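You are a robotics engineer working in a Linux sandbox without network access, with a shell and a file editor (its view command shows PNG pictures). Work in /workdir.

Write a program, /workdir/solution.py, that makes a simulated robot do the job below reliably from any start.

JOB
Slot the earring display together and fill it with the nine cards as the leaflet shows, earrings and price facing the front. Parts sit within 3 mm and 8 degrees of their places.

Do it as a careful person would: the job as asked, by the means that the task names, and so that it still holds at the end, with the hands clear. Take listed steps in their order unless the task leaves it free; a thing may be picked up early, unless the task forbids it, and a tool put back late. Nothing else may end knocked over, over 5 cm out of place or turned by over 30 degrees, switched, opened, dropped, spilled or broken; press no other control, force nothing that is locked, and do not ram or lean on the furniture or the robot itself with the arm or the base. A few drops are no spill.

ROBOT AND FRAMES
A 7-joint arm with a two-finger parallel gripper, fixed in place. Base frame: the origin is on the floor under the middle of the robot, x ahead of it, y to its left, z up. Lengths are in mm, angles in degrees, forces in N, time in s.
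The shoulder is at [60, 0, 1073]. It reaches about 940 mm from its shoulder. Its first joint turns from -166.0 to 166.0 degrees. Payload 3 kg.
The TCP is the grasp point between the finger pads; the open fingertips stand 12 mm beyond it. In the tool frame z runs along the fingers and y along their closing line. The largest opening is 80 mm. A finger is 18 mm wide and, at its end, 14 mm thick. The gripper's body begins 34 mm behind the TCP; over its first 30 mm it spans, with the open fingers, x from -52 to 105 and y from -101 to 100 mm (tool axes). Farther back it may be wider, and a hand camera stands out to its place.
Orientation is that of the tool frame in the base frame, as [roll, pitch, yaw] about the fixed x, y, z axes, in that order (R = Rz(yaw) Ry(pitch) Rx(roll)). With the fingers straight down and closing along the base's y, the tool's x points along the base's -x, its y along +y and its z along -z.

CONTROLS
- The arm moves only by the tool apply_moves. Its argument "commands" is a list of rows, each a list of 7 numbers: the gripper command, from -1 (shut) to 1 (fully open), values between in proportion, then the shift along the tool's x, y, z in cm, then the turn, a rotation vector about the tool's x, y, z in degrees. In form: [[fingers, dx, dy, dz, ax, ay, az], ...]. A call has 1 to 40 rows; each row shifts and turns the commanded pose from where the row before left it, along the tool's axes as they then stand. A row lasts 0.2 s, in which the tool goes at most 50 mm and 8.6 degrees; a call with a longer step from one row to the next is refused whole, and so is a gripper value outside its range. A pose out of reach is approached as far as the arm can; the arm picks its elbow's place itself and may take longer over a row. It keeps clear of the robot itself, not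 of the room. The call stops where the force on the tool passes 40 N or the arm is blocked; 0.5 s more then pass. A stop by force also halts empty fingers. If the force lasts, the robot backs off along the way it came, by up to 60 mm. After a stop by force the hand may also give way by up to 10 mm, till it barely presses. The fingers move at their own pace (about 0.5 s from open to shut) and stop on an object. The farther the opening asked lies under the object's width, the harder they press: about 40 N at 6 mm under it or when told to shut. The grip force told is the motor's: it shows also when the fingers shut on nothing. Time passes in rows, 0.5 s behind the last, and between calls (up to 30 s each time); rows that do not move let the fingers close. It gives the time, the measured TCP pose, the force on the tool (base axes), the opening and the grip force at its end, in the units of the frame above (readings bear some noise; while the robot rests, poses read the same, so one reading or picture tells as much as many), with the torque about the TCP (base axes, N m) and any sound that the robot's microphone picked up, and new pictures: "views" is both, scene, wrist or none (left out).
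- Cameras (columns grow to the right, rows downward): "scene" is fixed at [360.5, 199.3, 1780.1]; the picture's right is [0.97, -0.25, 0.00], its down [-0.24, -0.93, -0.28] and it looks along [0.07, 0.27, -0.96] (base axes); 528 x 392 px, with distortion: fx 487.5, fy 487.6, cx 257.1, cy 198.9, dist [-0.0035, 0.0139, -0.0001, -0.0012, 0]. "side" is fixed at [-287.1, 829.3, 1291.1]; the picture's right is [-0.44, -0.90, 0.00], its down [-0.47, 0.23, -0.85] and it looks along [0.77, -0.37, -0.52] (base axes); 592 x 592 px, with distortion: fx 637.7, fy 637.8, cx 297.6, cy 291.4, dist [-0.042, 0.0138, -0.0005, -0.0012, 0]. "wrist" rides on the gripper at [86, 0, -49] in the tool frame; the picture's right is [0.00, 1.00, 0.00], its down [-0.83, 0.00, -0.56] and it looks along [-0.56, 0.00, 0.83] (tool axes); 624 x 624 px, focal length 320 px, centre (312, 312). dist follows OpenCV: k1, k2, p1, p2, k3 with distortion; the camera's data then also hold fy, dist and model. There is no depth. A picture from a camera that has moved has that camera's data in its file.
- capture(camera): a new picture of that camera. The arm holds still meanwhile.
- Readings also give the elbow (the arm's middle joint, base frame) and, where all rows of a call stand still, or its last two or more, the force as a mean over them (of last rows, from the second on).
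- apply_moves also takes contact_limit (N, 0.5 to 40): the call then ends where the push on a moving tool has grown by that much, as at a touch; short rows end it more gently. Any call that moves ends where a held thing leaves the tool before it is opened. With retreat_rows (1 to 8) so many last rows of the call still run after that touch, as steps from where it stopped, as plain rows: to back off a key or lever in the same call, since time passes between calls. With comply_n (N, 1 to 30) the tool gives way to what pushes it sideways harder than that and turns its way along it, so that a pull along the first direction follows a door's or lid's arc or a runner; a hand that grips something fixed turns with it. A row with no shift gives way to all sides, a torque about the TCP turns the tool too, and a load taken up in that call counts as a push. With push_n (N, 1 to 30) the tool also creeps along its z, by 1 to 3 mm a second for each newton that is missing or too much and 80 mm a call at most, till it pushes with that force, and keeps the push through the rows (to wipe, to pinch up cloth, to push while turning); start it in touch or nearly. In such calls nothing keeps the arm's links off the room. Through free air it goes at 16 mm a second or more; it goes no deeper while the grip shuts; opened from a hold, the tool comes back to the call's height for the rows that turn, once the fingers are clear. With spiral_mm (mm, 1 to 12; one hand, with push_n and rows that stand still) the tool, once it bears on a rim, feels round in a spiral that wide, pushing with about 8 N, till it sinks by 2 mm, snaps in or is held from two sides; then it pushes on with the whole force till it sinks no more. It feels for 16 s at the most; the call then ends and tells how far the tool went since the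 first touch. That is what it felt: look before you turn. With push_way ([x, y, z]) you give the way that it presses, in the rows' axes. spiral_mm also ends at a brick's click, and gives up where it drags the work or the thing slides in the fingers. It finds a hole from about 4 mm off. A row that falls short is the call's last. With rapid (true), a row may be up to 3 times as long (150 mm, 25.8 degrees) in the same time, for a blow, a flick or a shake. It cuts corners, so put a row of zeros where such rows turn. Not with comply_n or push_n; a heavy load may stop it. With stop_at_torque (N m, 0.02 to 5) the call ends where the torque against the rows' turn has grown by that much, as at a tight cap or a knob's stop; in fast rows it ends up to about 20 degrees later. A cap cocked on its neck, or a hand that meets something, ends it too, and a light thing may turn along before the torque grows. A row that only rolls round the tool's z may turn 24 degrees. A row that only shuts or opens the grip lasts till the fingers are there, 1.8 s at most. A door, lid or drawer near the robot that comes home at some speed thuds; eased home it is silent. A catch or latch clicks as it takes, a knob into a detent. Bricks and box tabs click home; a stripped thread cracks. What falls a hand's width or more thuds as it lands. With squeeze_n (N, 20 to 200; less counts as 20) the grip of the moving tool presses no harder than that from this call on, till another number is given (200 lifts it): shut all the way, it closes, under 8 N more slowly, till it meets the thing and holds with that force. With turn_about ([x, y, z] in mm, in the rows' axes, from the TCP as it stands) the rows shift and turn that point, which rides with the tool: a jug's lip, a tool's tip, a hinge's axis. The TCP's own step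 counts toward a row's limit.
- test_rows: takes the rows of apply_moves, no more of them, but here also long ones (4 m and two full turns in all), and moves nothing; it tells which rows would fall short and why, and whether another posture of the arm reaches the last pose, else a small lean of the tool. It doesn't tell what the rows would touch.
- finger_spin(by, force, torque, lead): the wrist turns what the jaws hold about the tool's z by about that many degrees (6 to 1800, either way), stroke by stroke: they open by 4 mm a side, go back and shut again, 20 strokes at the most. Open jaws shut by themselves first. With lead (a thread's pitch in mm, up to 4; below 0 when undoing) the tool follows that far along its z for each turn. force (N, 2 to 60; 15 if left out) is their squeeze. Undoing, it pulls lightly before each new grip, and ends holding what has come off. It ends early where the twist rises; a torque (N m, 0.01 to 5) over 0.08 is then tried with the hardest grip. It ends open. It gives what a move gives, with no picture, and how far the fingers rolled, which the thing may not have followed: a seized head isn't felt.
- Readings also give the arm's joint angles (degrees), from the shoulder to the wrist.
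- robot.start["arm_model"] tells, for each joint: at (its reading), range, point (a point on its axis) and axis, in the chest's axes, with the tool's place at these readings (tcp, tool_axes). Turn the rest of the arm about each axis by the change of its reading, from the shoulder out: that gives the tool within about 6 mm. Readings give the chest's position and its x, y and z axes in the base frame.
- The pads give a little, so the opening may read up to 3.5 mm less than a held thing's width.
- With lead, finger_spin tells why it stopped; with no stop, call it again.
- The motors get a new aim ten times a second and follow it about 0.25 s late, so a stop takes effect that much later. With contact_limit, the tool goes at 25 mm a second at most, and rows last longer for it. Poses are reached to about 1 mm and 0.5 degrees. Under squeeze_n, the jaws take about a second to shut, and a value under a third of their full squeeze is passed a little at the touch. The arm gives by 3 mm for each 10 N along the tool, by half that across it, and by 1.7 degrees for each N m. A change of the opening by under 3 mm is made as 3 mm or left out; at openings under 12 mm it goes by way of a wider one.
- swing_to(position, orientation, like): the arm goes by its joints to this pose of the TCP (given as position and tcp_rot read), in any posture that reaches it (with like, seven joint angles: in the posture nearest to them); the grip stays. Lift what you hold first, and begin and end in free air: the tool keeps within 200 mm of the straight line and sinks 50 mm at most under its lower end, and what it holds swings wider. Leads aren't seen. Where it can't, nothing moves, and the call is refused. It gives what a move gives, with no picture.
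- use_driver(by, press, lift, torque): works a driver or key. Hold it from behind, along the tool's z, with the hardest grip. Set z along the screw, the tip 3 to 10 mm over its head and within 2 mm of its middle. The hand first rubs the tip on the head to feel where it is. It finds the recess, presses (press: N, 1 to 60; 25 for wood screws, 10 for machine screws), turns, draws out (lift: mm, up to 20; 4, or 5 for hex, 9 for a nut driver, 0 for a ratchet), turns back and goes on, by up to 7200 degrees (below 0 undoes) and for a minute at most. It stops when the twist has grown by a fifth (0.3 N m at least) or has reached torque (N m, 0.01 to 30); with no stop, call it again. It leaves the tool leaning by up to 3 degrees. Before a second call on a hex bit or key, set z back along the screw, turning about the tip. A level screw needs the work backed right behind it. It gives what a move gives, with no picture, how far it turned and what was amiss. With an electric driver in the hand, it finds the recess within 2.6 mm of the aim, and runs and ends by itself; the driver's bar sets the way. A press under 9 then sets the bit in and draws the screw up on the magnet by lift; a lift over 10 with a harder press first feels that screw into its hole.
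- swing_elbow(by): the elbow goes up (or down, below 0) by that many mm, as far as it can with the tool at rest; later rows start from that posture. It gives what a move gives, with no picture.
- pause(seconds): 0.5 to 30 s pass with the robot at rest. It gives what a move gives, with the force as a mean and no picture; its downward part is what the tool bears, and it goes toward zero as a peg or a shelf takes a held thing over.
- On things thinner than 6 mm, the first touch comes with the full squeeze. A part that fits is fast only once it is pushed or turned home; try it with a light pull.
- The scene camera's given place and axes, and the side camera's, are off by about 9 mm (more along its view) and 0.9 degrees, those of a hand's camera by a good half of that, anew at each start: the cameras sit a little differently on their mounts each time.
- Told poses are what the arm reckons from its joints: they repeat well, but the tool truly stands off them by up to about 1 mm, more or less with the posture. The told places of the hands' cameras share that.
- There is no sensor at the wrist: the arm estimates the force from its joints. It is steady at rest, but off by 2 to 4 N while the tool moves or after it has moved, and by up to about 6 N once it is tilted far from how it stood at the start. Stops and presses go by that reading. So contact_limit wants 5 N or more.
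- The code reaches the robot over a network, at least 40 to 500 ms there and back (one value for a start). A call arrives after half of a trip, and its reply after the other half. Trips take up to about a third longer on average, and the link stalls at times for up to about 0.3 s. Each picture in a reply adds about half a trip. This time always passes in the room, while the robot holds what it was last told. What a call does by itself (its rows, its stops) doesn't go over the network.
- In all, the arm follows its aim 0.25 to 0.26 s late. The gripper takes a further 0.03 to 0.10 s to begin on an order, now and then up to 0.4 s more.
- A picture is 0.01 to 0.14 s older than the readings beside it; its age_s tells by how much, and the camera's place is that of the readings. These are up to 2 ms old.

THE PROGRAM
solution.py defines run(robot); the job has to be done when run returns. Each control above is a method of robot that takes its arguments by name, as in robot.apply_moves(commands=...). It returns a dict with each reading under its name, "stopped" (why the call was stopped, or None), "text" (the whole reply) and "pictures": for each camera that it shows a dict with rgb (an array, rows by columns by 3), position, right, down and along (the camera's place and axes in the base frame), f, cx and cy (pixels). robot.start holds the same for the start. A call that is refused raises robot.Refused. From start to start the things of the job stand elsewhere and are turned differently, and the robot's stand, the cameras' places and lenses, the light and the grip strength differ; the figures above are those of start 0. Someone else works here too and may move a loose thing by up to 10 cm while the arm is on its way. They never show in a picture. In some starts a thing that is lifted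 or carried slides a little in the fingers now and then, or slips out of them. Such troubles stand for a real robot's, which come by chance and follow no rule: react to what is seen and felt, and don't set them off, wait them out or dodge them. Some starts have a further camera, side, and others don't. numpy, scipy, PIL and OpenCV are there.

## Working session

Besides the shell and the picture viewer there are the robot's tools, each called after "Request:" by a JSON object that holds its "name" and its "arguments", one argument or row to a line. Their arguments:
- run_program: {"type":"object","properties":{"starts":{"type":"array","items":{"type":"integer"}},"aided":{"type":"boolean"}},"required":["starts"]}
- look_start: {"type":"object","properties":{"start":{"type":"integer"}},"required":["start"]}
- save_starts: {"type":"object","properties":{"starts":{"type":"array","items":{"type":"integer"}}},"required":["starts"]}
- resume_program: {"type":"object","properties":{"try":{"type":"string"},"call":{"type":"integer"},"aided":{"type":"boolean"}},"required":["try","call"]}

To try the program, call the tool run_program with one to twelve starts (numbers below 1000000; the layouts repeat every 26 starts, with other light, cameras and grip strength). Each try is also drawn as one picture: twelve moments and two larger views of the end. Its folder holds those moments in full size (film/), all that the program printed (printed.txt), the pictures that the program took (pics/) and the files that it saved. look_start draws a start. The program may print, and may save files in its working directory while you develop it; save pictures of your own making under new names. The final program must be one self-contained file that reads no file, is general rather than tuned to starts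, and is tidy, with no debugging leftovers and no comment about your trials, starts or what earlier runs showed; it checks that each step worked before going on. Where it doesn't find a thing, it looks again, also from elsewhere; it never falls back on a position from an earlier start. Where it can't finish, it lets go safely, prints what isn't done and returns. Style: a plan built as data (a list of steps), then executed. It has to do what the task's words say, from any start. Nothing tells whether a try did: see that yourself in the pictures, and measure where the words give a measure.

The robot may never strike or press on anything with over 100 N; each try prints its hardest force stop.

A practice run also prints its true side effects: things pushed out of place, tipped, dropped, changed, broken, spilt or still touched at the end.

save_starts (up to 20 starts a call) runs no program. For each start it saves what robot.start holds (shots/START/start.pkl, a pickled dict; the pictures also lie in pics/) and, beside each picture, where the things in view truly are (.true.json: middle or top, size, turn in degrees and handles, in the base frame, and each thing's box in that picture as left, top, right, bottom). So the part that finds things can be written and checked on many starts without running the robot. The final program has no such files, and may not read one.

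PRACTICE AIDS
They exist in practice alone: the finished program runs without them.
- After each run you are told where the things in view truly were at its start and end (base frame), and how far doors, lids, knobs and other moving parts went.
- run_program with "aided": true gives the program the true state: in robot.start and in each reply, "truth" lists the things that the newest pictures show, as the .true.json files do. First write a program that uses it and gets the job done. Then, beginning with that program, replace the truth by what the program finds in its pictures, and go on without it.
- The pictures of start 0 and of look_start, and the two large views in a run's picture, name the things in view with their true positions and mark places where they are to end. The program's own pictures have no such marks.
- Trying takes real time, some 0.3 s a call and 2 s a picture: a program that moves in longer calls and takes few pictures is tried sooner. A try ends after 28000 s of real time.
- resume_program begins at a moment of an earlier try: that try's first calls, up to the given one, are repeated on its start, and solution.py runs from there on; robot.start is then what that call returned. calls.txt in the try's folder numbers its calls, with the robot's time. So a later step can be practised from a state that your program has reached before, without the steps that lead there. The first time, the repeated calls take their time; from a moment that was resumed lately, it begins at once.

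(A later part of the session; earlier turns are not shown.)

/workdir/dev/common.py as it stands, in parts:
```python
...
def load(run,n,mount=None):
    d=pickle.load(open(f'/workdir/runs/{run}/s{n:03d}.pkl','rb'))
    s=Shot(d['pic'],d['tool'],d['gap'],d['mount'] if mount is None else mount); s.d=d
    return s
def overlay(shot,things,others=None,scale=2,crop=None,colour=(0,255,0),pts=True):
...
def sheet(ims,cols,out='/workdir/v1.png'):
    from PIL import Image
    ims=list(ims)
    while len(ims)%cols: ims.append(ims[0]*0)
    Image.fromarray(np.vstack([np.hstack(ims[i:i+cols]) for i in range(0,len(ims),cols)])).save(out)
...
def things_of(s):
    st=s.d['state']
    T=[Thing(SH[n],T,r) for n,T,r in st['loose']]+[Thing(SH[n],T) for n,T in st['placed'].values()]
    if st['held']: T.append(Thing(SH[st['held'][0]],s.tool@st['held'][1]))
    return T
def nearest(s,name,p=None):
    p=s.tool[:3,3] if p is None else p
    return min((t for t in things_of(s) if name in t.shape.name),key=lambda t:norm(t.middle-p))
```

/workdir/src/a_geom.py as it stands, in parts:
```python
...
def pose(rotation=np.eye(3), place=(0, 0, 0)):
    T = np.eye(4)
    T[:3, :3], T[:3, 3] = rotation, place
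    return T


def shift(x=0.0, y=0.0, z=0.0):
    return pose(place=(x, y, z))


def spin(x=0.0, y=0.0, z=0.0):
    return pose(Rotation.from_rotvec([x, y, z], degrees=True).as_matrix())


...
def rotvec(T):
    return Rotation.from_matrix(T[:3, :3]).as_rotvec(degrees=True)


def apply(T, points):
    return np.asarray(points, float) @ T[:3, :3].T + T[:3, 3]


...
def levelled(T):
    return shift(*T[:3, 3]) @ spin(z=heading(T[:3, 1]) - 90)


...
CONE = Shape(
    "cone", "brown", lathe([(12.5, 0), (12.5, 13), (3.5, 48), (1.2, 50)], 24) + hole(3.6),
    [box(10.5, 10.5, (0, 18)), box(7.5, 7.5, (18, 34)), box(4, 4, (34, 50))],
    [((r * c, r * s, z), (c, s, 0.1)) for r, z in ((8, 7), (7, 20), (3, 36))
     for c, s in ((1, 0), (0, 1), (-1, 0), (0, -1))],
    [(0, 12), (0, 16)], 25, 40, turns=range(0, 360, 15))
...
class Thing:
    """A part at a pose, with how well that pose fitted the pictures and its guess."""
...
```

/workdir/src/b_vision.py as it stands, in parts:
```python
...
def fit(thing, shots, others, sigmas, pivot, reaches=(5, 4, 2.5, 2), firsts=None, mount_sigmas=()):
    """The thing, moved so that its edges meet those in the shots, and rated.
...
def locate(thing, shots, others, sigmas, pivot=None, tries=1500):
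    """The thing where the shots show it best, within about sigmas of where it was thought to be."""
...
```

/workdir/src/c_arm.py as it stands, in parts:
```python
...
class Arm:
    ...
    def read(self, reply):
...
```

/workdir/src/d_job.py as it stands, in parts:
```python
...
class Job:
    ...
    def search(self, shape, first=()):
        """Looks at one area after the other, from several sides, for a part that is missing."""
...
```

```bash
cd /workdir && cat build.sh; grep -n "plaque" -A12 runs/013_start11/log.txt | sed -n '/== plaque/,$p' | head -14; grep -n "== black card of the front" -A14 runs/013_start11/log.txt; cat > solution.py <<'E'
def run(robot):
    print(robot.start['joint angles'],robot.start['elbow'],robot.start['position'])
    for by in (300,300,50):
        r=robot.swing_elbow(by=by)
        print(r['text'].replace('\n',' | ')[:420])
E
```

```text
#!/bin/sh
cd /workdir && cat src/a_geom.py src/b_vision.py src/c_arm.py src/d_job.py dev/hooks.py $@ > solution.py && python3 -m py_compile solution.py
84:[s29 c154] == plaque
85-[s29 c154] grasp (0.0 -0.0 40.0) 1.01
86-[s30 c156] look (275.2 -53.4 0.0) (0.4 0.0 0.1) 1.00
87-[s30 c160] grip 2.80 (-0.1 0.1 -0.1)
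88-[s31 c163] in hand (1.8 0.7 -1.3) (-0.8 0.9 0.1) 0.91
89-[s31 c163] support (-0.0 -0.1 -0.0) (0.0 0.0 0.0) 1.00
90-[s31 c169] in (0.0 0.0) False (0.5 0.4 6.6) (-0.1 0.5 0.0)
91-[s31 c172] in (1.5 0.0) False (1.9 0.2 6.7) (-0.1 0.4 0.0)
92-[s31 c176] in (-1.5 0.0) False (-1.5 0.4 6.8) (-0.1 0.4 -0.1)
93-[s31 c181] in (0.0 1.2) False (-0.2 1.2 7.2) (0.2 0.2 -0.1)
94-[s31 c186] in (0.0 -1.2) False (0.4 -0.6 7.1) (0.2 -0.0 0.0)
95-[s31 c193] in (3.0 0.0) False (3.2 0.5 6.5) (0.3 -0.4 0.1)
96-[s31 c197] in (-3.0 0.0) False (-2.9 0.1 7.3) (-0.3 0.1 0.0)
97:[s31 c198] MISHAP the plaque does not go in
140:[s43 c289] == black card of the front row
141-[s43 c289] grasp (0.0 -0.0 73.0) 6.08
142-[s44 c291] look (348.7 -2.5 0.2) (-0.9 -0.0 0.0) 0.95
143-[s44 c299] grip 0.70 (-0.3 0.6 0.6)
144-[s45 c302] in hand (0.0 0.0 0.0) (0.1 0.0 0.1) 0.93
145-[s45 c302] support (0.0 0.8 0.1) (-0.0 -0.0 -0.0) 1.00
146-[s45 c305] in (0.0 0.0) False (0.9 1.0 8.7) (0.1 -0.4 -0.3)
147-[s45 c308] in (1.5 0.0) False (1.9 0.1 8.0) (-0.1 -0.5 0.2)
148-[s45 c314] in (-1.5 0.0) False (-0.3 0.8 7.7) (0.1 -0.4 -0.1)
149-[s45 c320] in (0.0 1.2) False (0.0 1.9 8.8) (0.0 0.3 -0.0)
150-[s45 c326] in (0.0 -1.2) False (-0.5 -0.6 8.2) (-0.1 -0.1 -0.1)
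151-[s45 c330] in (3.0 0.0) False (2.5 1.1 8.2) (-0.1 -0.0 -0.1)
152-[s45 c337] in (-3.0 0.0) True (-2.7 0.3 -0.3) (0.1 0.1 0.4)
153-[s46 c341] look (70.3 -26.0 34.5) (4.2 0.0 -0.2) 1.00
154-[s46 c341] check (0.2 -0.1 -1.4) (4.2 0.0 -0.2) 1.00
```

Request:
{"name": "resume_program", "arguments": {
  "try": "013_start10",
  "call": 222
}}

```text
start 10: the program ran to its end; ended at 543 s after 3 calls; force stops 0; side effects: none; picture: runs/014_start10/film.png
truly, at the start (base frame, mm): stepped side middle [288.0, 578.0, 805.0], turned -135.0 degrees; stepped side middle [320.0, 610.0, 805.0], turned -135.0 degrees; slotted rail middle [192.0, 477.0, 769.0], turned -44.0 degrees; pink display card middle [582.0, 202.0, 795.0], turned -45.0 degrees; teal display card middle [636.0, 148.0, 795.0], turned -45.0 degrees; black display card middle [689.0, 95.0, 795.0], turned -45.0 degrees; slotted rail middle [223.0, 509.0, 769.0], turned -46.0 degrees; teal display card middle [671.0, 183.0, 795.0], turned -45.0 degrees; black display card middle [725.0, 130.0, 795.0], turned -45.0 degrees; pink display card middle [618.0, 237.0, 795.0], turned -45.0 degrees; slotted rail middle [255.0, 541.0, 769.0], turned -45.0 degrees; black display card middle [760.0, 165.0, 795.0], turned -45.0 degrees; pink display card middle [653.0, 272.0, 795.0], turned -45.0 degrees; teal display card middle [707.0, 219.0, 795.0], turned -45.0 degrees; price plaque middle [603.0, 115.0, 776.0], turned -45.0 degrees; ring cone middle [817.0, 88.0, 763.0], turned -129.0 degrees
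truly, at the end (base frame, mm): stepped side middle [394.0, 423.0, 809.0], turned -45.0 degrees; stepped side middle [522.0, 296.0, 809.0], turned -45.0 degrees; slotted rail middle [429.0, 329.0, 794.0], turned -45.0 degrees; pink display card middle [582.0, 201.0, 795.0], turned -45.0 degrees; teal display card middle [635.0, 148.0, 795.0], turned -45.0 degrees; black display card middle [689.0, 94.0, 795.0], turned -45.0 degrees; slotted rail middle [457.0, 358.0, 824.0], turned -45.0 degrees; teal display card middle [671.0, 183.0, 795.0], turned -45.0 degrees; black display card middle [724.0, 129.0, 795.0], turned -45.0 degrees; pink display card middle [617.0, 236.0, 795.0], turned -45.0 degrees; slotted rail middle [485.0, 387.0, 854.0], turned -45.0 degrees; black display card middle [759.0, 165.0, 795.0], turned -45.0 degrees; pink display card middle [653.0, 272.0, 795.0], turned -45.0 degrees; teal display card middle [706.0, 218.0, 795.0], turned -45.0 degrees; price plaque middle [603.0, 115.0, 776.0], turned -45.0 degrees; ring cone middle [200.0, 460.0, 768.0], turned 19.0 degrees
[101.9, -64.8, -103.8, 130.2, -55.7, 39.5, -43.3] [199.0, -271.1, 1190.0] [600.3, 65.3, 888.8]
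t: 541.6 | position: [600.7, 65.6, 889.0] | tcp_rot: [-179.8, 29.9, -104.6] | wrist_force: [0.4, -0.4, -0.5] | ft_torque: [-0.08, 0.1, -0.1] | finger_gap: 40.6 | grasp_force: 0.1 | joint angles: [155.4, -16.4, -152.6, 131.7, 42.7, 32.1, -110.5] | elbow: [221.0, -32.1, 1355.1] | out of reach, approached as far as the arm can: row 1 | chest position: [0.1, 0.2, 1073.0] | chest axes: [[1.0, 0.0, 0.0], [0.0, 1.0, 0.0], [
t: 542.5 | position: [600.9, 65.4, 889.0] | tcp_rot: [-179.9, 29.8, -104.7] | wrist_force: [0.5, -0.6, -1.1] | ft_torque: [-0.06, 0.12, -0.12] | finger_gap: 40.6 | grasp_force: 0.0 | joint angles: [155.3, -16.5, -152.5, 131.6, 42.5, 32.1, -110.2] | elbow: [221.0, -32.1, 1355.1] | out of reach, approached as far as the arm can: row 1 | chest position: [0.1, 0.1, 1073.0] | chest axes: [[1.0, 0.0, 0.0], [0.0, 1.0, 0.0],
t: 543.4 | position: [600.9, 65.4, 889.0] | tcp_rot: [-179.9, 29.8, -104.7] | wrist_force: [0.5, -0.6, -0.9] | ft_torque: [-0.07, 0.13, -0.12] | finger_gap: 40.6 | grasp_force: 0.0 | joint angles: [155.3, -16.5, -152.5, 131.6, 42.5, 32.1, -110.2] | elbow: [221.0, -32.1, 1355.1] | out of reach, approached as far as the arm can: row 1 | chest position: [0.1, 0.1, 1073.0] | chest axes: [[1.0, 0.0, 0.0], [0.0, 1.0, 0.0],
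```

```bash
cd /workdir && python3 - <<'E'
import re,numpy as np
for run in ('013_start11','013_start2','013_start10','013_start17'):
    J=[]
    for l in open(f'/workdir/runs/{run}/replies.txt'):
        m=re.search(r'joint angles: (\[.*?\])',l)
        if m: J.append(eval(m[1]))
    J=np.array(J); print(run,' '.join('%d'%v for v in J[::len(J)//45,2]))
    print('   min',J.min(0),'max',J.max(0))
E
python3 - <<'E'
import pickle
s=pickle.load(open('/workdir/shots/0/start.pkl','rb'))
print([j['range'] for j in s['arm_model']['joints']] if 'joints' in s['arm_model'] else s['arm_model'])
E
sed -n '163,170p' runs/013_start11/calls.txt; grep -E '^c(16[4-9]|30[3-5]) ' runs/013_start11/replies.txt | cut -c1-150
cat > solution.py <<'E'
def run(robot):
    def show(r): print(' | '.join(x for x in r['text'].split('\n') if not x.startswith(('chest','joint','elbow','grasp_f')))[:600])
    show(robot.start)
    show(robot.apply_moves(commands=[[-1,0,0,0,0,0,0]]*3,push_n=8,spiral_mm=4))
    show(robot.apply_moves(commands=[[-1,0,0,0,0,0,0]]*2,views='wrist'))
E
```

```text
013_start11 0 10 42 27 38 38 28 25 28 26 26 26 4 12 5 9 22 27 27 27 27 22 21 21 21 23 26 26 30 23 28 21 26 26 26 26 26 23 26 26 21 27 16 19 23 11 14 15 6
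   min [  -9.   -13.7   -2.6   40.4  -55.8   27.5 -175.8] max [ 52.5  75.8  43.9 134.3   3.7  82.3  25.9]
013_start2 0 18 23 37 22 34 21 20 22 -1 17 15 17 17 17 -3 -2 -2 -9 -9 0 10 23 -17 -16 -5 0 0 -2 1 -4 -1 -6 -6 -4 -5 -5 -4 -6 -1 -7 -1 -4 -1 -3 -5 -5 -7 -6 -1 -1
   min [ -12.9  -13.6  -32.    55.7  -41.7    5.3 -195.8] max [105.   64.3  41.3 144.5  55.1  73.2 111.6]
013_start10 0 9 -6 16 30 28 18 15 20 22 14 8 8 9 14 14 10 11 13 10 10 -10 -9 2 3 6 5 5 -47 -47 -50 -44 -38 -48 -7 -34 -132 -117 -101 -91 -92 -101 -94 -91 -93 -101 -94 -91
   min [ -13.4  -82.6 -132.2   62.9  -90.6   15.7 -182.5] max [163.9  63.6  33.3 155.4  68.4  87.3 119.2]
013_start17 0 10 23 24 21 20 17 16 18 20 13 17 12 14 -1 -23 7 -42 21 10 17 21 22 23 26 26 25 26 31 19 30 30 30 30 20 11 29 29 19 27 27 27 19 20 20 20
   min [ -13.2  -11.   -43.    67.1  -53.8  -13.4 -169.7] max [115.4  51.7  38.3 146.5  49.9  89.3  94.9]
{'at': [37.8, -15.88, 0.27, 143.1, 0.1, 52.79, 37.98], 'range': [[-164.0, 164.0], [-99.0, 99.0], [-164.0, 164.0], [6.0, 174.0], [-164.0, 164.0], [-33.0, 179.0], [-209.0, 119.0]], 'point': [[60.0, 0.0, 0.0], [60.0, 0.0, 0.0], [-8.3, -53.0, 303.9], [54.2, -4.0, 326.5], [334.3, 215.1, 159.9], [334.3, 215.1, 159.9], [403.6, 269.3, 52.9]], 'axis': [[0.0, 0.0, 1.0], [-0.6129, 0.7901, 0.0], [-0.2161, -0.1677, 0.9619], [-0.6166, 0.7873, -0.0013], [0.6274, 0.4903, -0.605], [-0.6157, 0.788, 0.0001], [-0.0003, -0.0001, -1.0]], 'slides': [False, False, False, False, False, False, False], 'tcp': [403.6, 269.2, -47.1], 'tool_axes': [[-1.0, -0.0004, 0.0003], [-0.0004, 1.0, -0.0001], [-0.0003, -0.0001, -1.0]]}
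163 264.0 s apply_moves
164 264.8 s apply_moves
165 265.5 s apply_moves
166 266.4 s apply_moves
167 267.2 s apply_moves
168 269.5 s apply_moves
169 270.3 s apply_moves
170 271.1 s apply_moves
c164 t: 264.0 | position: [540.6, 371.0, 818.2] | tcp_rot: [-179.5, 0.8, -45.3] | wrist_force: [-0.3, 1.2, 0.5] | ft_torque: [0.03, -0.02, 0.02] | fin
c165 t: 264.8 | position: [541.2, 371.8, 816.9] | tcp_rot: [-179.0, 0.8, -44.7] | wrist_force: [0.1, -0.8, 1.0] | ft_torque: [0.06, 0.08, 0.07] | fing
c166 t: 265.5 | position: [539.7, 371.7, 816.0] | tcp_rot: [-179.0, 0.8, -45.3] | wrist_force: [0.0, -0.6, 1.0] | ft_torque: [0.03, 0.01, -0.03] | fin
c167 t: 266.4 | position: [541.2, 371.6, 816.0] | tcp_rot: [-178.9, 0.8, -44.9] | wrist_force: [-1.6, -0.2, 0.1] | ft_torque: [-0.02, -0.06, -0.09] | 
c168 t: 267.2 | position: [539.9, 371.8, 815.8] | tcp_rot: [-179.0, 0.8, -44.8] | wrist_force: [0.3, -0.3, 0.6] | ft_torque: [0.14, 0.14, -0.14] | fin
c169 t: 269.5 | position: [541.4, 371.3, 808.3] | tcp_rot: [-179.2, 1.3, -45.0] | wrist_force: [-2.6, -0.8, 3.6] | ft_torque: [-0.2, -0.02, -0.11] | f
c303 t: 439.6 | position: [620.2, 350.9, 882.5] | tcp_rot: [-179.7, 0.2, -45.1] | wrist_force: [-0.6, -0.4, 2.0] | ft_torque: [-0.03, -0.02, -0.01] | 
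c304 t: 440.4 | position: [620.3, 350.7, 881.7] | tcp_rot: [-179.7, 0.2, -45.1] | wrist_force: [-0.6, 0.5, 1.4] | ft_torque: [0.04, -0.06, -0.01] | fi
c305 t: 442.8 | position: [621.1, 351.2, 876.0] | tcp_rot: [-179.7, -0.2, -45.3] | wrist_force: [-0.6, -0.3, 4.3] | ft_torque: [-0.04, -0.15, -0.2] | 
```

Request:
{"name": "resume_program", "arguments": {
  "try": "013_start11",
  "call": 168
}}

```text
start 11: the program ran to its end; ended at 279 s after 2 calls; force stops 0; side effects: ed plaque is still touched; picture: runs/015_start11/film.png
truly, at the start (base frame, mm): stepped side middle [430.0, 649.0, 805.0], turned -135.0 degrees; stepped side middle [462.0, 681.0, 805.0], turned -135.0 degrees; slotted rail middle [333.0, 548.0, 769.0], turned -44.0 degrees; pink display card middle [724.0, 272.0, 795.0], turned -45.0 degrees; teal display card middle [777.0, 219.0, 795.0], turned -45.0 degrees; black display card middle [831.0, 165.0, 795.0], turned -45.0 degrees; slotted rail middle [365.0, 580.0, 769.0], turned -46.0 degrees; teal display card middle [813.0, 254.0, 795.0], turned -45.0 degrees; black display card middle [866.0, 201.0, 795.0], turned -45.0 degrees; pink display card middle [759.0, 308.0, 795.0], turned -45.0 degrees; slotted rail middle [397.0, 612.0, 769.0], turned -45.0 degrees; black display card middle [901.0, 236.0, 795.0], turned -45.0 degrees; pink display card middle [795.0, 343.0, 795.0], turned -45.0 degrees; teal display card middle [848.0, 289.0, 795.0], turned -45.0 degrees; price plaque middle [745.0, 186.0, 776.0], turned -45.0 degrees; ring cone middle [734.0, 151.0, 784.0], turned 175.0 degrees
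truly, at the end (base frame, mm): stepped side middle [536.0, 494.0, 809.0], turned -45.0 degrees; stepped side middle [664.0, 367.0, 809.0], turned -45.0 degrees; slotted rail middle [570.0, 401.0, 794.0], turned -45.0 degrees; pink display card middle [723.0, 271.0, 795.0], turned -45.0 degrees; teal display card middle [777.0, 218.0, 795.0], turned -45.0 degrees; black display card middle [830.0, 165.0, 795.0], turned -45.0 degrees; slotted rail middle [599.0, 429.0, 824.0], turned -45.0 degrees; teal display card middle [812.0, 253.0, 795.0], turned -45.0 degrees; black display card middle [865.0, 200.0, 795.0], turned -45.0 degrees; pink display card middle [759.0, 307.0, 795.0], turned -45.0 degrees; slotted rail middle [627.0, 458.0, 854.0], turned -45.0 degrees; black display card middle [901.0, 235.0, 795.0], turned -45.0 degrees; pink display card middle [794.0, 342.0, 795.0], turned -45.0 degrees; teal display card middle [847.0, 289.0, 795.0], turned -45.0 degrees; price plaque middle [541.0, 372.0, 780.0], turned -45.0 degrees; ring cone middle [615.0, 300.0, 798.0], turned -172.0 degrees
t: 269.5 | position: [541.4, 371.5, 808.2] | tcp_rot: [-179.2, 1.3, -45.0] | wrist_force: [-2.6, -0.8, 3.6] | ft_torque: [-0.2, -0.02, -0.11] | finger_gap: 2.8 | stopped in row 9: the force on the tool changed by as much as was asked; the commanded pose now lies on the row's line, as far along as the tool got
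t: 278.1 | position: [541.3, 370.6, 803.4] | tcp_rot: [-178.4, -1.0, -45.0] | wrist_force: [-0.3, -0.7, 0.8] | mean force: [-1.72, -0.86, 8.02] | ft_torque: [0.18, -0.18, -0.03] | finger_gap: 2.8 | the tool went since the first touch: [-0.1, -0.8, -5.0] | stopped in row 3: it sank and bears again, or is held from two sides; the commanded pose is now the measured one
t: 279.1 | position: [541.3, 370.6, 803.4] | tcp_rot: [-178.4, -1.0, -45.0] | wrist_force: [-0.4, -0.6, 1.1] | mean force: [-0.3, -0.69, 1.19] | ft_torque: [0.17, -0.19, -0.03] | finger_gap: 2.8
```

Request:
{"name": "resume_program", "arguments": {
  "try": "013_start11",
  "call": 304
}}

```text
start 11: the program ran to its end; ended at 461 s after 2 calls; force stops 0; side effects: ed card02 is still touched; picture: runs/016_start11/film.png
truly, at the start (base frame, mm): stepped side middle [430.0, 649.0, 805.0], turned -135.0 degrees; stepped side middle [462.0, 681.0, 805.0], turned -135.0 degrees; slotted rail middle [333.0, 548.0, 769.0], turned -44.0 degrees; pink display card middle [724.0, 272.0, 795.0], turned -45.0 degrees; teal display card middle [777.0, 219.0, 795.0], turned -45.0 degrees; black display card middle [831.0, 165.0, 795.0], turned -45.0 degrees; slotted rail middle [365.0, 580.0, 769.0], turned -46.0 degrees; teal display card middle [813.0, 254.0, 795.0], turned -45.0 degrees; black display card middle [866.0, 201.0, 795.0], turned -45.0 degrees; pink display card middle [759.0, 308.0, 795.0], turned -45.0 degrees; slotted rail middle [397.0, 612.0, 769.0], turned -45.0 degrees; black display card middle [901.0, 236.0, 795.0], turned -45.0 degrees; pink display card middle [795.0, 343.0, 795.0], turned -45.0 degrees; teal display card middle [848.0, 289.0, 795.0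], turned -45.0 degrees; price plaque middle [745.0, 186.0, 776.0], turned -45.0 degrees; ring cone middle [734.0, 151.0, 784.0], turned 175.0 degrees
truly, at the end (base frame, mm): stepped side middle [539.0, 492.0, 809.0], turned -45.0 degrees; stepped side middle [667.0, 365.0, 809.0], turned -45.0 degrees; slotted rail middle [573.0, 399.0, 802.0], turned -45.0 degrees; pink display card middle [524.0, 443.0, 844.0], turned -45.0 degrees; teal display card middle [572.0, 394.0, 837.0], turned -45.0 degrees; black display card middle [623.0, 348.0, 838.0], turned -45.0 degrees; slotted rail middle [602.0, 426.0, 824.0], turned -45.0 degrees; teal display card middle [812.0, 253.0, 795.0], turned -45.0 degrees; black display card middle [866.0, 200.0, 795.0], turned -45.0 degrees; pink display card middle [759.0, 307.0, 795.0], turned -45.0 degrees; slotted rail middle [632.0, 453.0, 854.0], turned -45.0 degrees; black display card middle [901.0, 235.0, 795.0], turned -45.0 degrees; pink display card middle [794.0, 342.0, 795.0], turned -45.0 degrees; teal display card middle [847.0, 289.0, 795.0], turned -45.0 degrees; price plaque middle [541.0, 372.0, 780.0], turned -45.0 degrees; ring cone middle [615.0, 300.0, 798.0], turned -172.0 degrees
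t: 442.8 | position: [621.3, 351.5, 875.9] | tcp_rot: [-179.7, -0.2, -45.3] | wrist_force: [-0.6, -0.3, 4.3] | ft_torque: [-0.04, -0.15, -0.2] | finger_gap: 0.7 | stopped in row 9: the force on the tool changed by as much as was asked; the commanded pose now lies on the row's line, as far along as the tool got
t: 459.8 | position: [622.9, 352.1, 873.7] | tcp_rot: [-179.9, -0.3, -45.1] | wrist_force: [-3.3, -0.2, 8.4] | mean force: [-1.08, -0.47, 8.13] | ft_torque: [-0.34, -0.01, 0.08] | finger_gap: 0.7 | the tool went since the first touch: [2.1, 1.1, -2.1]
t: 460.8 | position: [623.0, 352.1, 873.7] | tcp_rot: [-179.9, -0.3, -45.1] | wrist_force: [-3.2, -0.3, 8.2] | mean force: [-3.21, -0.29, 8.31] | ft_torque: [-0.34, -0.01, 0.09] | finger_gap: 0.7
```

```bash
cd /workdir && grep -n "found black" runs/013_start17/log.txt | head -20; cat runs/013_*/log.txt | grep "found" | awk '{q=$NF; n=$4; if(q<0.9) print n, $5,$6,$7,$8,q}' | sort | uniq -c | sort -k1,1nr | awk '{print}' | head -30; cat > dev/t6.py <<'E'
exec(open('/workdir/dev/common.py').read())
s=load('013_start17',int(sys.argv[1])); s2=load('013_start17',int(sys.argv[1])+1)
T=[t for t in things_of(s2) if 'card' in t.shape.name]
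sheet([overlay(s,T,scale=3,crop=(apply(s.d['state']['tray'],(280,40,40)),170))],1)
E
python3 dev/t6.py 9
```

```text
13:[s8 c17] found black card (350.7 94.0 -0.2) (0.0 -0.0 1.0) 0.96
14:[s8 c17] found black card (350.7 -4.4 -0.2) (0.0 -0.1 1.0) 0.85
15:[s8 c17] found black card (352.1 48.5 -0.4) (-0.0 -0.1 1.0) 0.70
67:[s25 c149] found black card (350.8 -3.8 -0.2) (-0.0 -0.1 1.0) 0.90
68:[s25 c149] found black card (350.1 45.0 -0.2) (0.0 -0.1 1.0) 0.90
69:[s25 c149] found black card (222.1 -2.7 -0.0) (-0.0 -0.1 1.0) 0.81
175:[s72 c377] found black card (350.0 43.5 -0.1) (0.0 -0.1 1.0) 0.93
176:[s72 c377] found black card (350.4 -5.1 -0.1) (0.0 -0.1 1.0) 0.90
177:[s72 c377] found black card (350.6 94.0 -0.1) (0.0 -0.1 1.0) 0.78
216:[s84 c467] found black card (350.1 40.1 -0.1) (0.0 -0.1 1.0) 0.94
217:[s84 c467] found black card (351.4 91.0 -0.2) (0.0 -0.1 1.0) 0.74
238:[s89 c545] found black card (351.6 88.7 -0.1) (0.0 -0.1 1.0) 0.75
239:[s89 c545] found black card (221.6 2.8 -0.1) (-0.0 -0.1 1.0) 0.75
      1 black card (221.6 2.8 -0.1) 0.75
      1 black card (222.1 -2.7 -0.0) 0.81
      1 black card (348.6 -8.5 0.0) 0.87
      1 black card (349.7 -4.3 -0.0) 0.88
      1 black card (349.9 -2.9 -0.0) 0.85
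      1 black card (350.1 92.1 -0.0) 0.87
      1 black card (350.2 93.5 -0.1) 0.87
      1 black card (350.3 -2.1 -0.0) 0.85
      1 black card (350.3 -5.2 -0.0) 0.84
      1 black card (350.3 93.3 -0.1) 0.77
      1 black card (350.3 93.4 -0.1) 0.86
      1 black card (350.4 95.9 -0.0) 0.87
      1 black card (350.4 97.3 -0.1) 0.88
      1 black card (350.5 -2.1 -0.0) 0.85
      1 black card (350.5 97.1 -0.2) 0.88
      1 black card (350.5 97.3 -0.1) 0.87
      1 black card (350.6 94.0 -0.1) 0.78
      1 black card (350.6 97.2 -0.1) 0.86
      1 black card (350.7 -4.4 -0.2) 0.85
      1 black card (350.7 97.3 -0.1) 0.84
      1 black card (350.9 -1.5 -0.1) 0.80
      1 black card (351.4 91.0 -0.2) 0.74
      1 black card (351.6 88.7 -0.1) 0.75
      1 black card (352.1 48.5 -0.4) 0.70
      1 cone (382.6 -44.2 -0.2) (-0.0 0.88
      1 cone (382.6 -44.3 -0.2) (-0.0 0.85
      1 cone (403.0 -69.1 -8.8) (0.0 0.89
      1 cone (403.0 -69.3 -8.8) (0.0 0.85
      1 cone (403.2 -69.0 -8.8) (0.0 0.84
      1 cone (403.2 -69.2 -8.8) (0.0 0.87
```

View /workdir/v1.png

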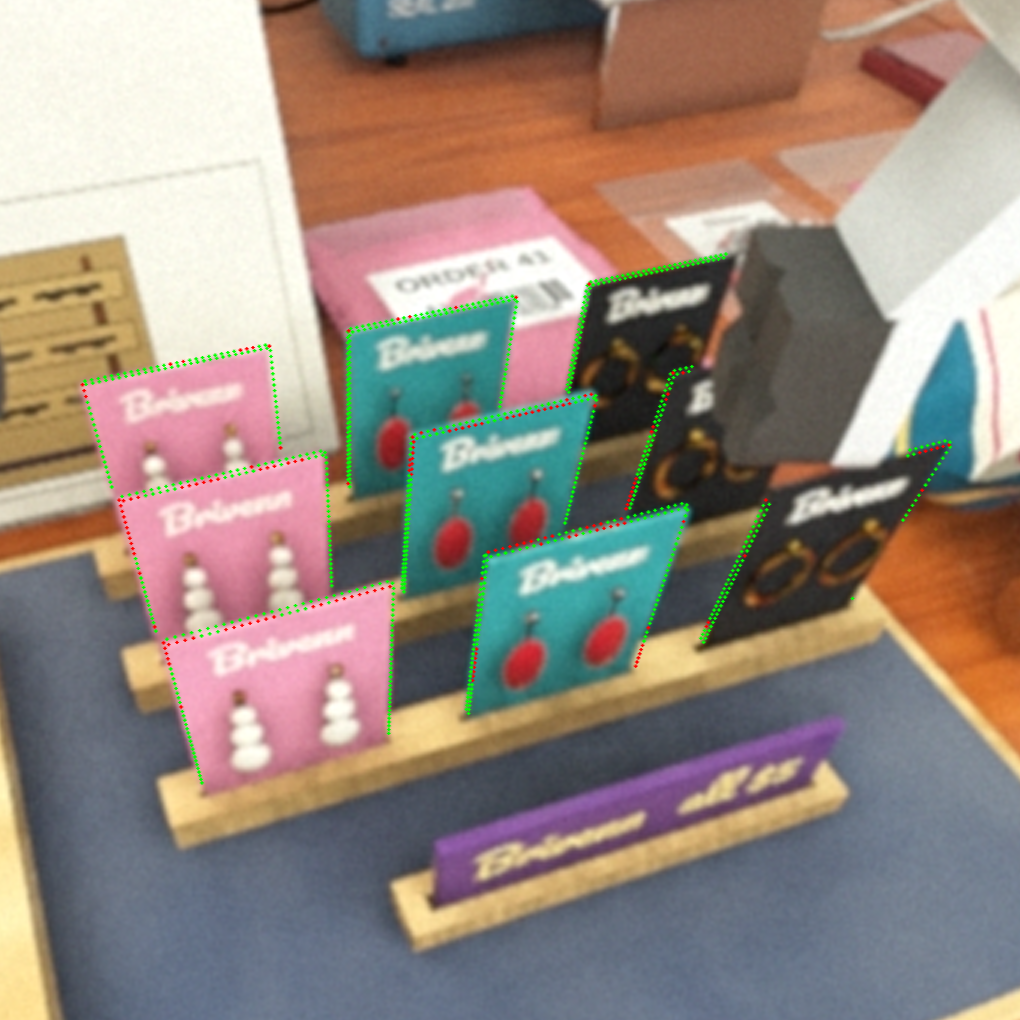

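```bash
cd /workdir && cat > dev/t7.py <<'E'
exec(open('/workdir/dev/common.py').read())
IN_RACK=(1.5, 1.5, 0.4, 2.5, 0.1, 0.5)
ims=[]
for n in (44,38):
    s=load('013_start11',n); tray=s.d['state']['tray']
    t=nearest(s,'black' if n==44 else 'pink',s.tool[:3,3]+tray[:3,1]*50-(0,0,80)); oth=[o.solid for o in things_of(s) if norm(o.T-t.T)>1e-6]
    r=locate(t,[s],oth,IN_RACK,levelled(t.T))
    print(apply(inv(tray),t.T[:3,3]),rotvec(inv(tray)@t.T),'->',apply(inv(tray),r.T[:3,3]),rotvec(inv(tray)@r.T),r.quality)
    ims.append(overlay(s,[r],oth,4,(r.middle,90)))
sheet(ims,2)
E
python3 dev/t7.py
```

```text
[351.07  -2.55  -0.1 ] [6.08 0.   0.23] -> [348.74  -2.46   0.16] [ 5.22 -0.01  0.27] 0.950491726398468
[199.94  -4.48   0.15] [ 4.46 -0.01  0.28] -> [199.56  -4.22   0.1 ] [ 5.38 -0.02 -0.02] 1.0
```

View /workdir/v1.png

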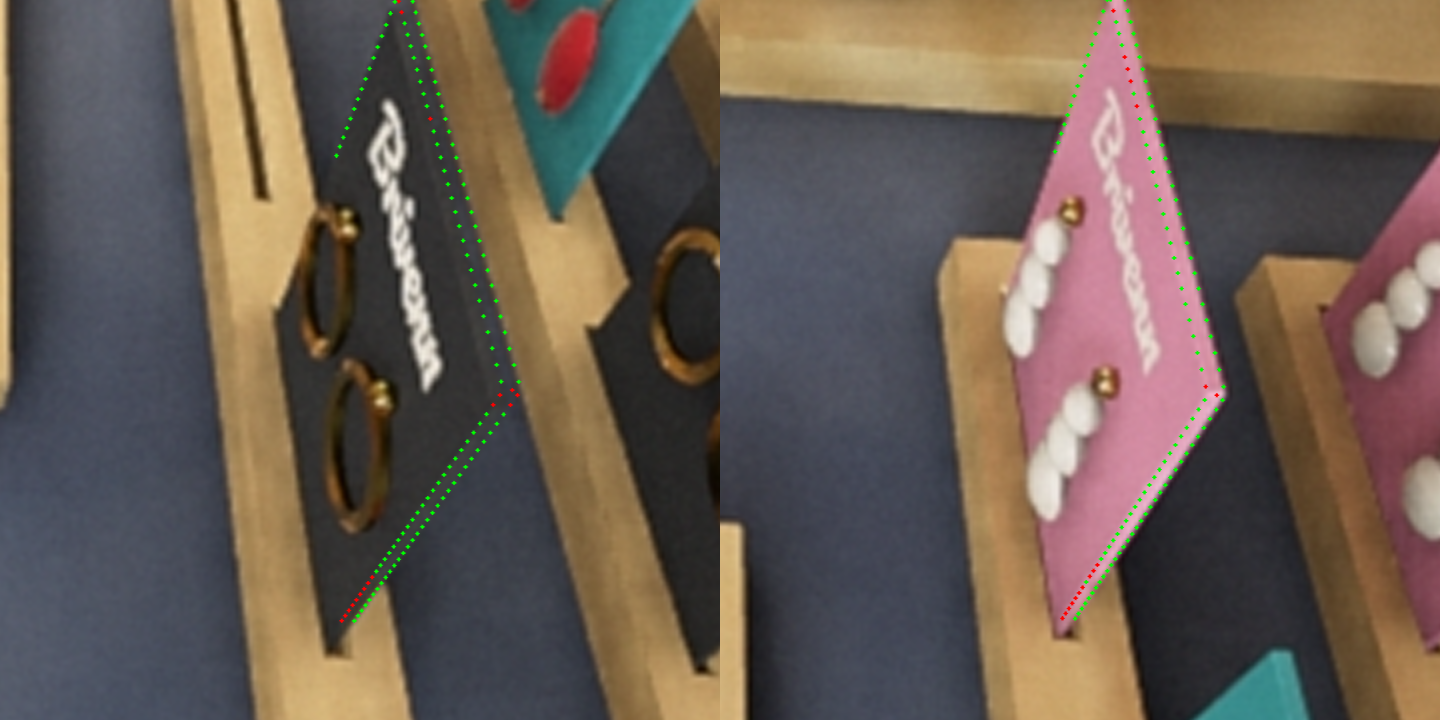

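```bash
cd /workdir && cat > dev/t8.py <<'E'
exec(open('/workdir/dev/common.py').read())
SNUG=(0.3,0.6,0.3,0.8,0.3,0.6)
def held_shots(runs):
    for run in runs:
        for f in sorted(glob.glob(f'/workdir/runs/{run}/s*.pkl')):
            d=pickle.load(open(f,'rb'))
            if d['state']['held'] and d['gap']>0.3: yield run,int(f[-7:-4]),d['state']['held'][0]
def inhand(s,t,wide):
    pivot=pose(t.T[:3,:3],s.tool[:3,3]+6*s.tool[:3,2])
    if t.shape is CONE:
        y=s.tool[:3,1]; z=t.T[:3,2]; z=z-y*(z@y); z/=norm(z); pivot[:3,:3]=np.c_[np.cross(y,z),y,z]
    a=fit(t,[s],[],SNUG,pivot)
    b=locate(t,[s],[],wide,pivot)
    return a,b
if __name__=='__main__':
  seen={}
  for run,n,name in held_shots(['013_start2','013_start11','013_start17','013_start22']):
    key=(run,name); seen[key]=seen.get(key,0)+1
    if seen[key]>1: continue
    s=load(run,n); t=things_of(s)[-1]; out=[]
    for dz,pitch in ((0,0),(4,0),(9,0),(0,4)):
        c=s.tool[:3,3]; P=pose(np.c_[np.cross(s.tool[:3,1],(0,0,1)),s.tool[:3,1],(0,0,1)],c)
        g=Thing(t.shape,P@shift(z=dz)@spin(y=pitch)@inv(P)@t.T)
        a,b=inhand(s,g,(0.7,0.6,6,2,3,0.8))
        e=inv(t.T)@b.T
        out.append('%.2f>%.2f x%4.1f z%5.1f p%4.1f'%(a.quality,b.quality,e[0,3],e[2,3],rotvec(e)[1]))
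    print(run[-2:],n,name[:6].ljust(6),' | '.join(out))
E
python3 dev/t8.py
```

```text
t2 10 side   0.91>0.95 x-0.7 z  2.1 p 1.0 | 0.77>0.95 x-0.6 z  1.7 p 0.8 | 0.71>0.94 x-0.4 z  0.0 p-0.0 | 0.85>0.95 x-0.5 z  2.1 p 0.9
t2 16 rail   0.75>0.76 x-0.4 z -0.3 p 0.5 | 0.47>0.76 x-0.4 z -0.3 p 0.5 | 0.30>0.75 x-0.1 z -0.3 p 0.5 | 0.50>0.75 x 0.4 z -0.2 p 0.5
t2 36 cone   0.99>1.00 x-0.2 z  0.3 p 0.2 | 0.31>1.00 x-0.2 z  0.3 p 0.2 | 0.10>1.00 x-0.2 z  0.3 p 0.2 | 0.97>1.00 x-0.3 z  0.3 p 0.2
t2 62 plaque 0.65>1.00 x-0.0 z  0.2 p-0.4 | 0.45>1.00 x 0.1 z  0.5 p-0.7 | 0.18>1.00 x 0.1 z  0.5 p-0.7 | 0.66>1.00 x 0.5 z  0.8 p-0.9
t2 65 pink c 0.95>0.97 x 0.2 z -1.2 p-0.2 | 0.76>0.98 x 0.2 z -1.1 p-0.2 | 0.57>0.98 x 0.2 z -1.1 p-0.1 | 0.92>0.94 x 2.0 z -1.3 p-1.4
t2 68 teal c 0.88>0.96 x 0.2 z -0.6 p-0.1 | 0.74>0.96 x 0.2 z -0.6 p-0.1 | 0.55>0.96 x 0.2 z -0.6 p-0.1 | 0.89>0.87 x 6.0 z -1.0 p-4.8
t2 71 black  0.91>0.91 x 0.1 z -0.5 p-0.1 | 0.73>0.91 x 0.1 z -0.4 p-0.1 | 0.54>0.91 x 0.1 z -0.3 p-0.0 | 0.84>0.87 x 5.7 z -3.7 p-4.3
11 10 side   0.90>0.96 x-0.9 z -0.5 p-0.2 | 0.76>0.96 x-0.8 z -0.5 p-0.2 | 0.68>0.96 x-0.8 z -0.5 p-0.2 | 0.71>0.93 x-0.2 z -0.5 p-0.4
11 16 rail   0.95>0.94 x-0.0 z -0.7 p 0.1 | 0.18>0.94 x-0.0 z -0.7 p 0.1 | 0.23>0.94 x 0.0 z -0.7 p 0.1 | 0.16>0.94 x 0.1 z -0.6 p 0.1
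11 25 cone   0.81>0.89 x 1.0 z -0.2 p-2.9 | 0.38>0.86 x 0.9 z -0.3 p-2.6 | 0.21>0.86 x 0.9 z -0.0 p-3.2 | 0.90>0.87 x-0.0 z  0.2 p 1.1
11 31 plaque 0.96>0.99 x-1.1 z -1.6 p 1.6 | 0.71>0.98 x 0.1 z  0.3 p-0.4 | 0.65>0.98 x 0.1 z  0.3 p-0.4 | 0.89>0.96 x 0.6 z  0.4 p-0.3
11 39 pink c 0.98>0.99 x 0.0 z -0.3 p-0.0 | 0.88>0.99 x 0.0 z -0.5 p-0.2 | 0.68>0.99 x 0.1 z  0.0 p 0.1 | 0.98>0.98 x 2.7 z -0.9 p-2.0
11 42 teal c 0.79>0.81 x 0.1 z -0.0 p-0.1 | 0.72>0.80 x 0.1 z  0.0 p-0.1 | 0.63>0.76 x 1.1 z  1.6 p-1.0 | 0.77>0.79 x 3.8 z -0.4 p-2.8
11 45 black  0.94>0.92 x 1.6 z -1.9 p-1.3 | 0.86>0.93 x 2.0 z -1.2 p-1.7 | 0.73>0.93 x 0.8 z  1.0 p-0.6 | 0.94>0.92 x 6.2 z  1.1 p-5.0
17 11 side   0.82>0.95 x-4.0 z -0.9 p 3.0 | 0.75>0.94 x-4.5 z -0.7 p 3.7 | 0.76>0.97 x-3.9 z -0.5 p 3.2 | 0.65>0.88 x 0.7 z -0.0 p-0.3
17 20 rail   0.60>0.84 x-0.3 z -1.4 p 0.4 | 0.32>0.84 x-0.3 z -1.3 p 0.4 | 0.32>0.85 x 0.1 z -1.3 p 0.4 | 0.33>0.85 x 0.4 z -1.3 p 0.4
17 37 cone   0.73>0.81 x 0.5 z -1.4 p-0.6 | 0.52>0.80 x 0.4 z -1.5 p-0.2 | 0.20>0.80 x 0.4 z -1.6 p 0.3 | 0.77>0.78 x-0.3 z -0.3 p 0.8
17 59 plaque 0.85>0.92 x 0.8 z -1.1 p-1.2 | 0.41>0.92 x 0.6 z -1.4 p-0.9 | 0.52>0.90 x-0.2 z -2.6 p 0.3 | 0.85>0.90 x 1.3 z -0.6 p-1.5
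17 62 pink c 0.90>0.90 x-0.3 z  0.8 p 0.4 | 0.87>0.90 x-0.2 z  1.2 p 0.3 | 0.76>0.90 x-1.6 z  2.1 p 1.8 | 0.76>0.90 x 3.8 z  0.1 p-2.7
17 65 teal c 0.85>0.86 x-0.4 z -1.5 p 0.4 | 0.67>0.84 x 0.3 z -0.4 p-0.1 | 0.58>0.68 x-0.1 z  4.1 p 0.2 | 0.85>0.85 x 4.7 z -0.3 p-3.6
17 74 black  0.83>0.84 x 1.3 z  0.9 p-1.0 | 0.74>0.85 x 0.0 z -0.8 p 0.1 | 0.57>0.75 x 0.6 z  0.4 p-0.3 | 0.77>0.76 x 8.0 z -3.3 p-6.1
22 11 side   0.66>0.94 x 0.1 z -0.6 p-0.0 | 0.57>0.89 x 0.1 z -0.5 p 0.0 | 0.54>0.89 x 0.1 z -0.5 p 0.0 | 0.47>0.89 x 0.2 z -0.5 p 0.0
22 17 rail   0.80>0.81 x-0.2 z -0.6 p 0.1 | 0.52>0.81 x-0.2 z -0.6 p 0.1 | 0.15>0.81 x-0.2 z -0.6 p 0.1 | 0.24>0.81 x 0.4 z -0.6 p 0.1
```

```bash
cd /workdir && cat > dev/t9.py <<'E'
exec(open('/workdir/dev/t8.py').read().split("if __name__")[0])
ims=[]
for run,n in (('013_start3',13),('013_start3',15),('013_start11',32),('013_start11',33),('013_start11',36),('013_start17',11),('013_start11',25),('013_start2',10)):
    s=load(run,n); t=things_of(s)[-1]; out=[]
    for sg in ((0.4,0.6,6,2,0.5,0.8),(1.5,0.8,6,3,4,1.5)):
        a,b=inhand(s,t,sg); e=inv(t.T)@b.T
        out.append('%.2f mid %s rot %s'%(b.quality,(b.middle-t.middle)@t.T[:3,:3],rotvec(e)))
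    print(run,n,t.shape.name,' || '.join(out))
    ims.append(overlay(s,[b],[],2,(b.middle,130)))
sheet(ims[:4],4)
E
python3 dev/t9.py
```

```text
013_start3 13 side 0.90 mid [-0.15  2.5   1.05] rot [ 6.75 -0.    0.64] || 0.91 mid [  0.81   4.13 -12.66] rot [ 6.89 -2.62  0.44]
013_start3 15 side 0.86 mid [-0.19  2.39 -7.18] rot [8.15 0.   1.35] || 0.91 mid [ -1.59   2.93 -11.33] rot [8.19 1.29 1.49]
013_start11 32 plaque 0.90 mid [-0.04  0.07  0.68] rot [ 0.46  0.25 -0.26] || 0.93 mid [-1.04  0.03  1.11] rot [ 0.25  2.5  -0.16]
013_start11 33 plaque 0.93 mid [-0.1  -0.03 -2.68] rot [-0.5   0.25 -0.29] || 0.96 mid [-0.38 -0.13  0.23] rot [-0.09  3.28 -0.08]
013_start11 36 plaque 0.91 mid [-0.27 -0.31 -0.73] rot [-0.95  0.02 -0.13] || 0.92 mid [-0.29 -0.44 -0.38] rot [-1.33 -0.37 -0.13]
013_start17 11 side 0.90 mid [-0.14 -0.    0.03] rot [ 0.42 -0.03  0.83] || 0.97 mid [-2.83  0.17 -3.21] rot [0.44 4.87 0.58]
013_start11 25 cone 0.79 mid [ 0.36  0.33 -0.86] rot [ 0.01 -0.8  -0.02] || 0.88 mid [-0.18 -0.62 -0.41] rot [ 2.99 -2.69 -0.02]
013_start2 10 side 0.91 mid [-0.14  0.27  0.11] rot [-0.07 -0.1   0.08] || 0.95 mid [0.08 0.18 1.7 ] rot [0.03 0.78 0.13]
```

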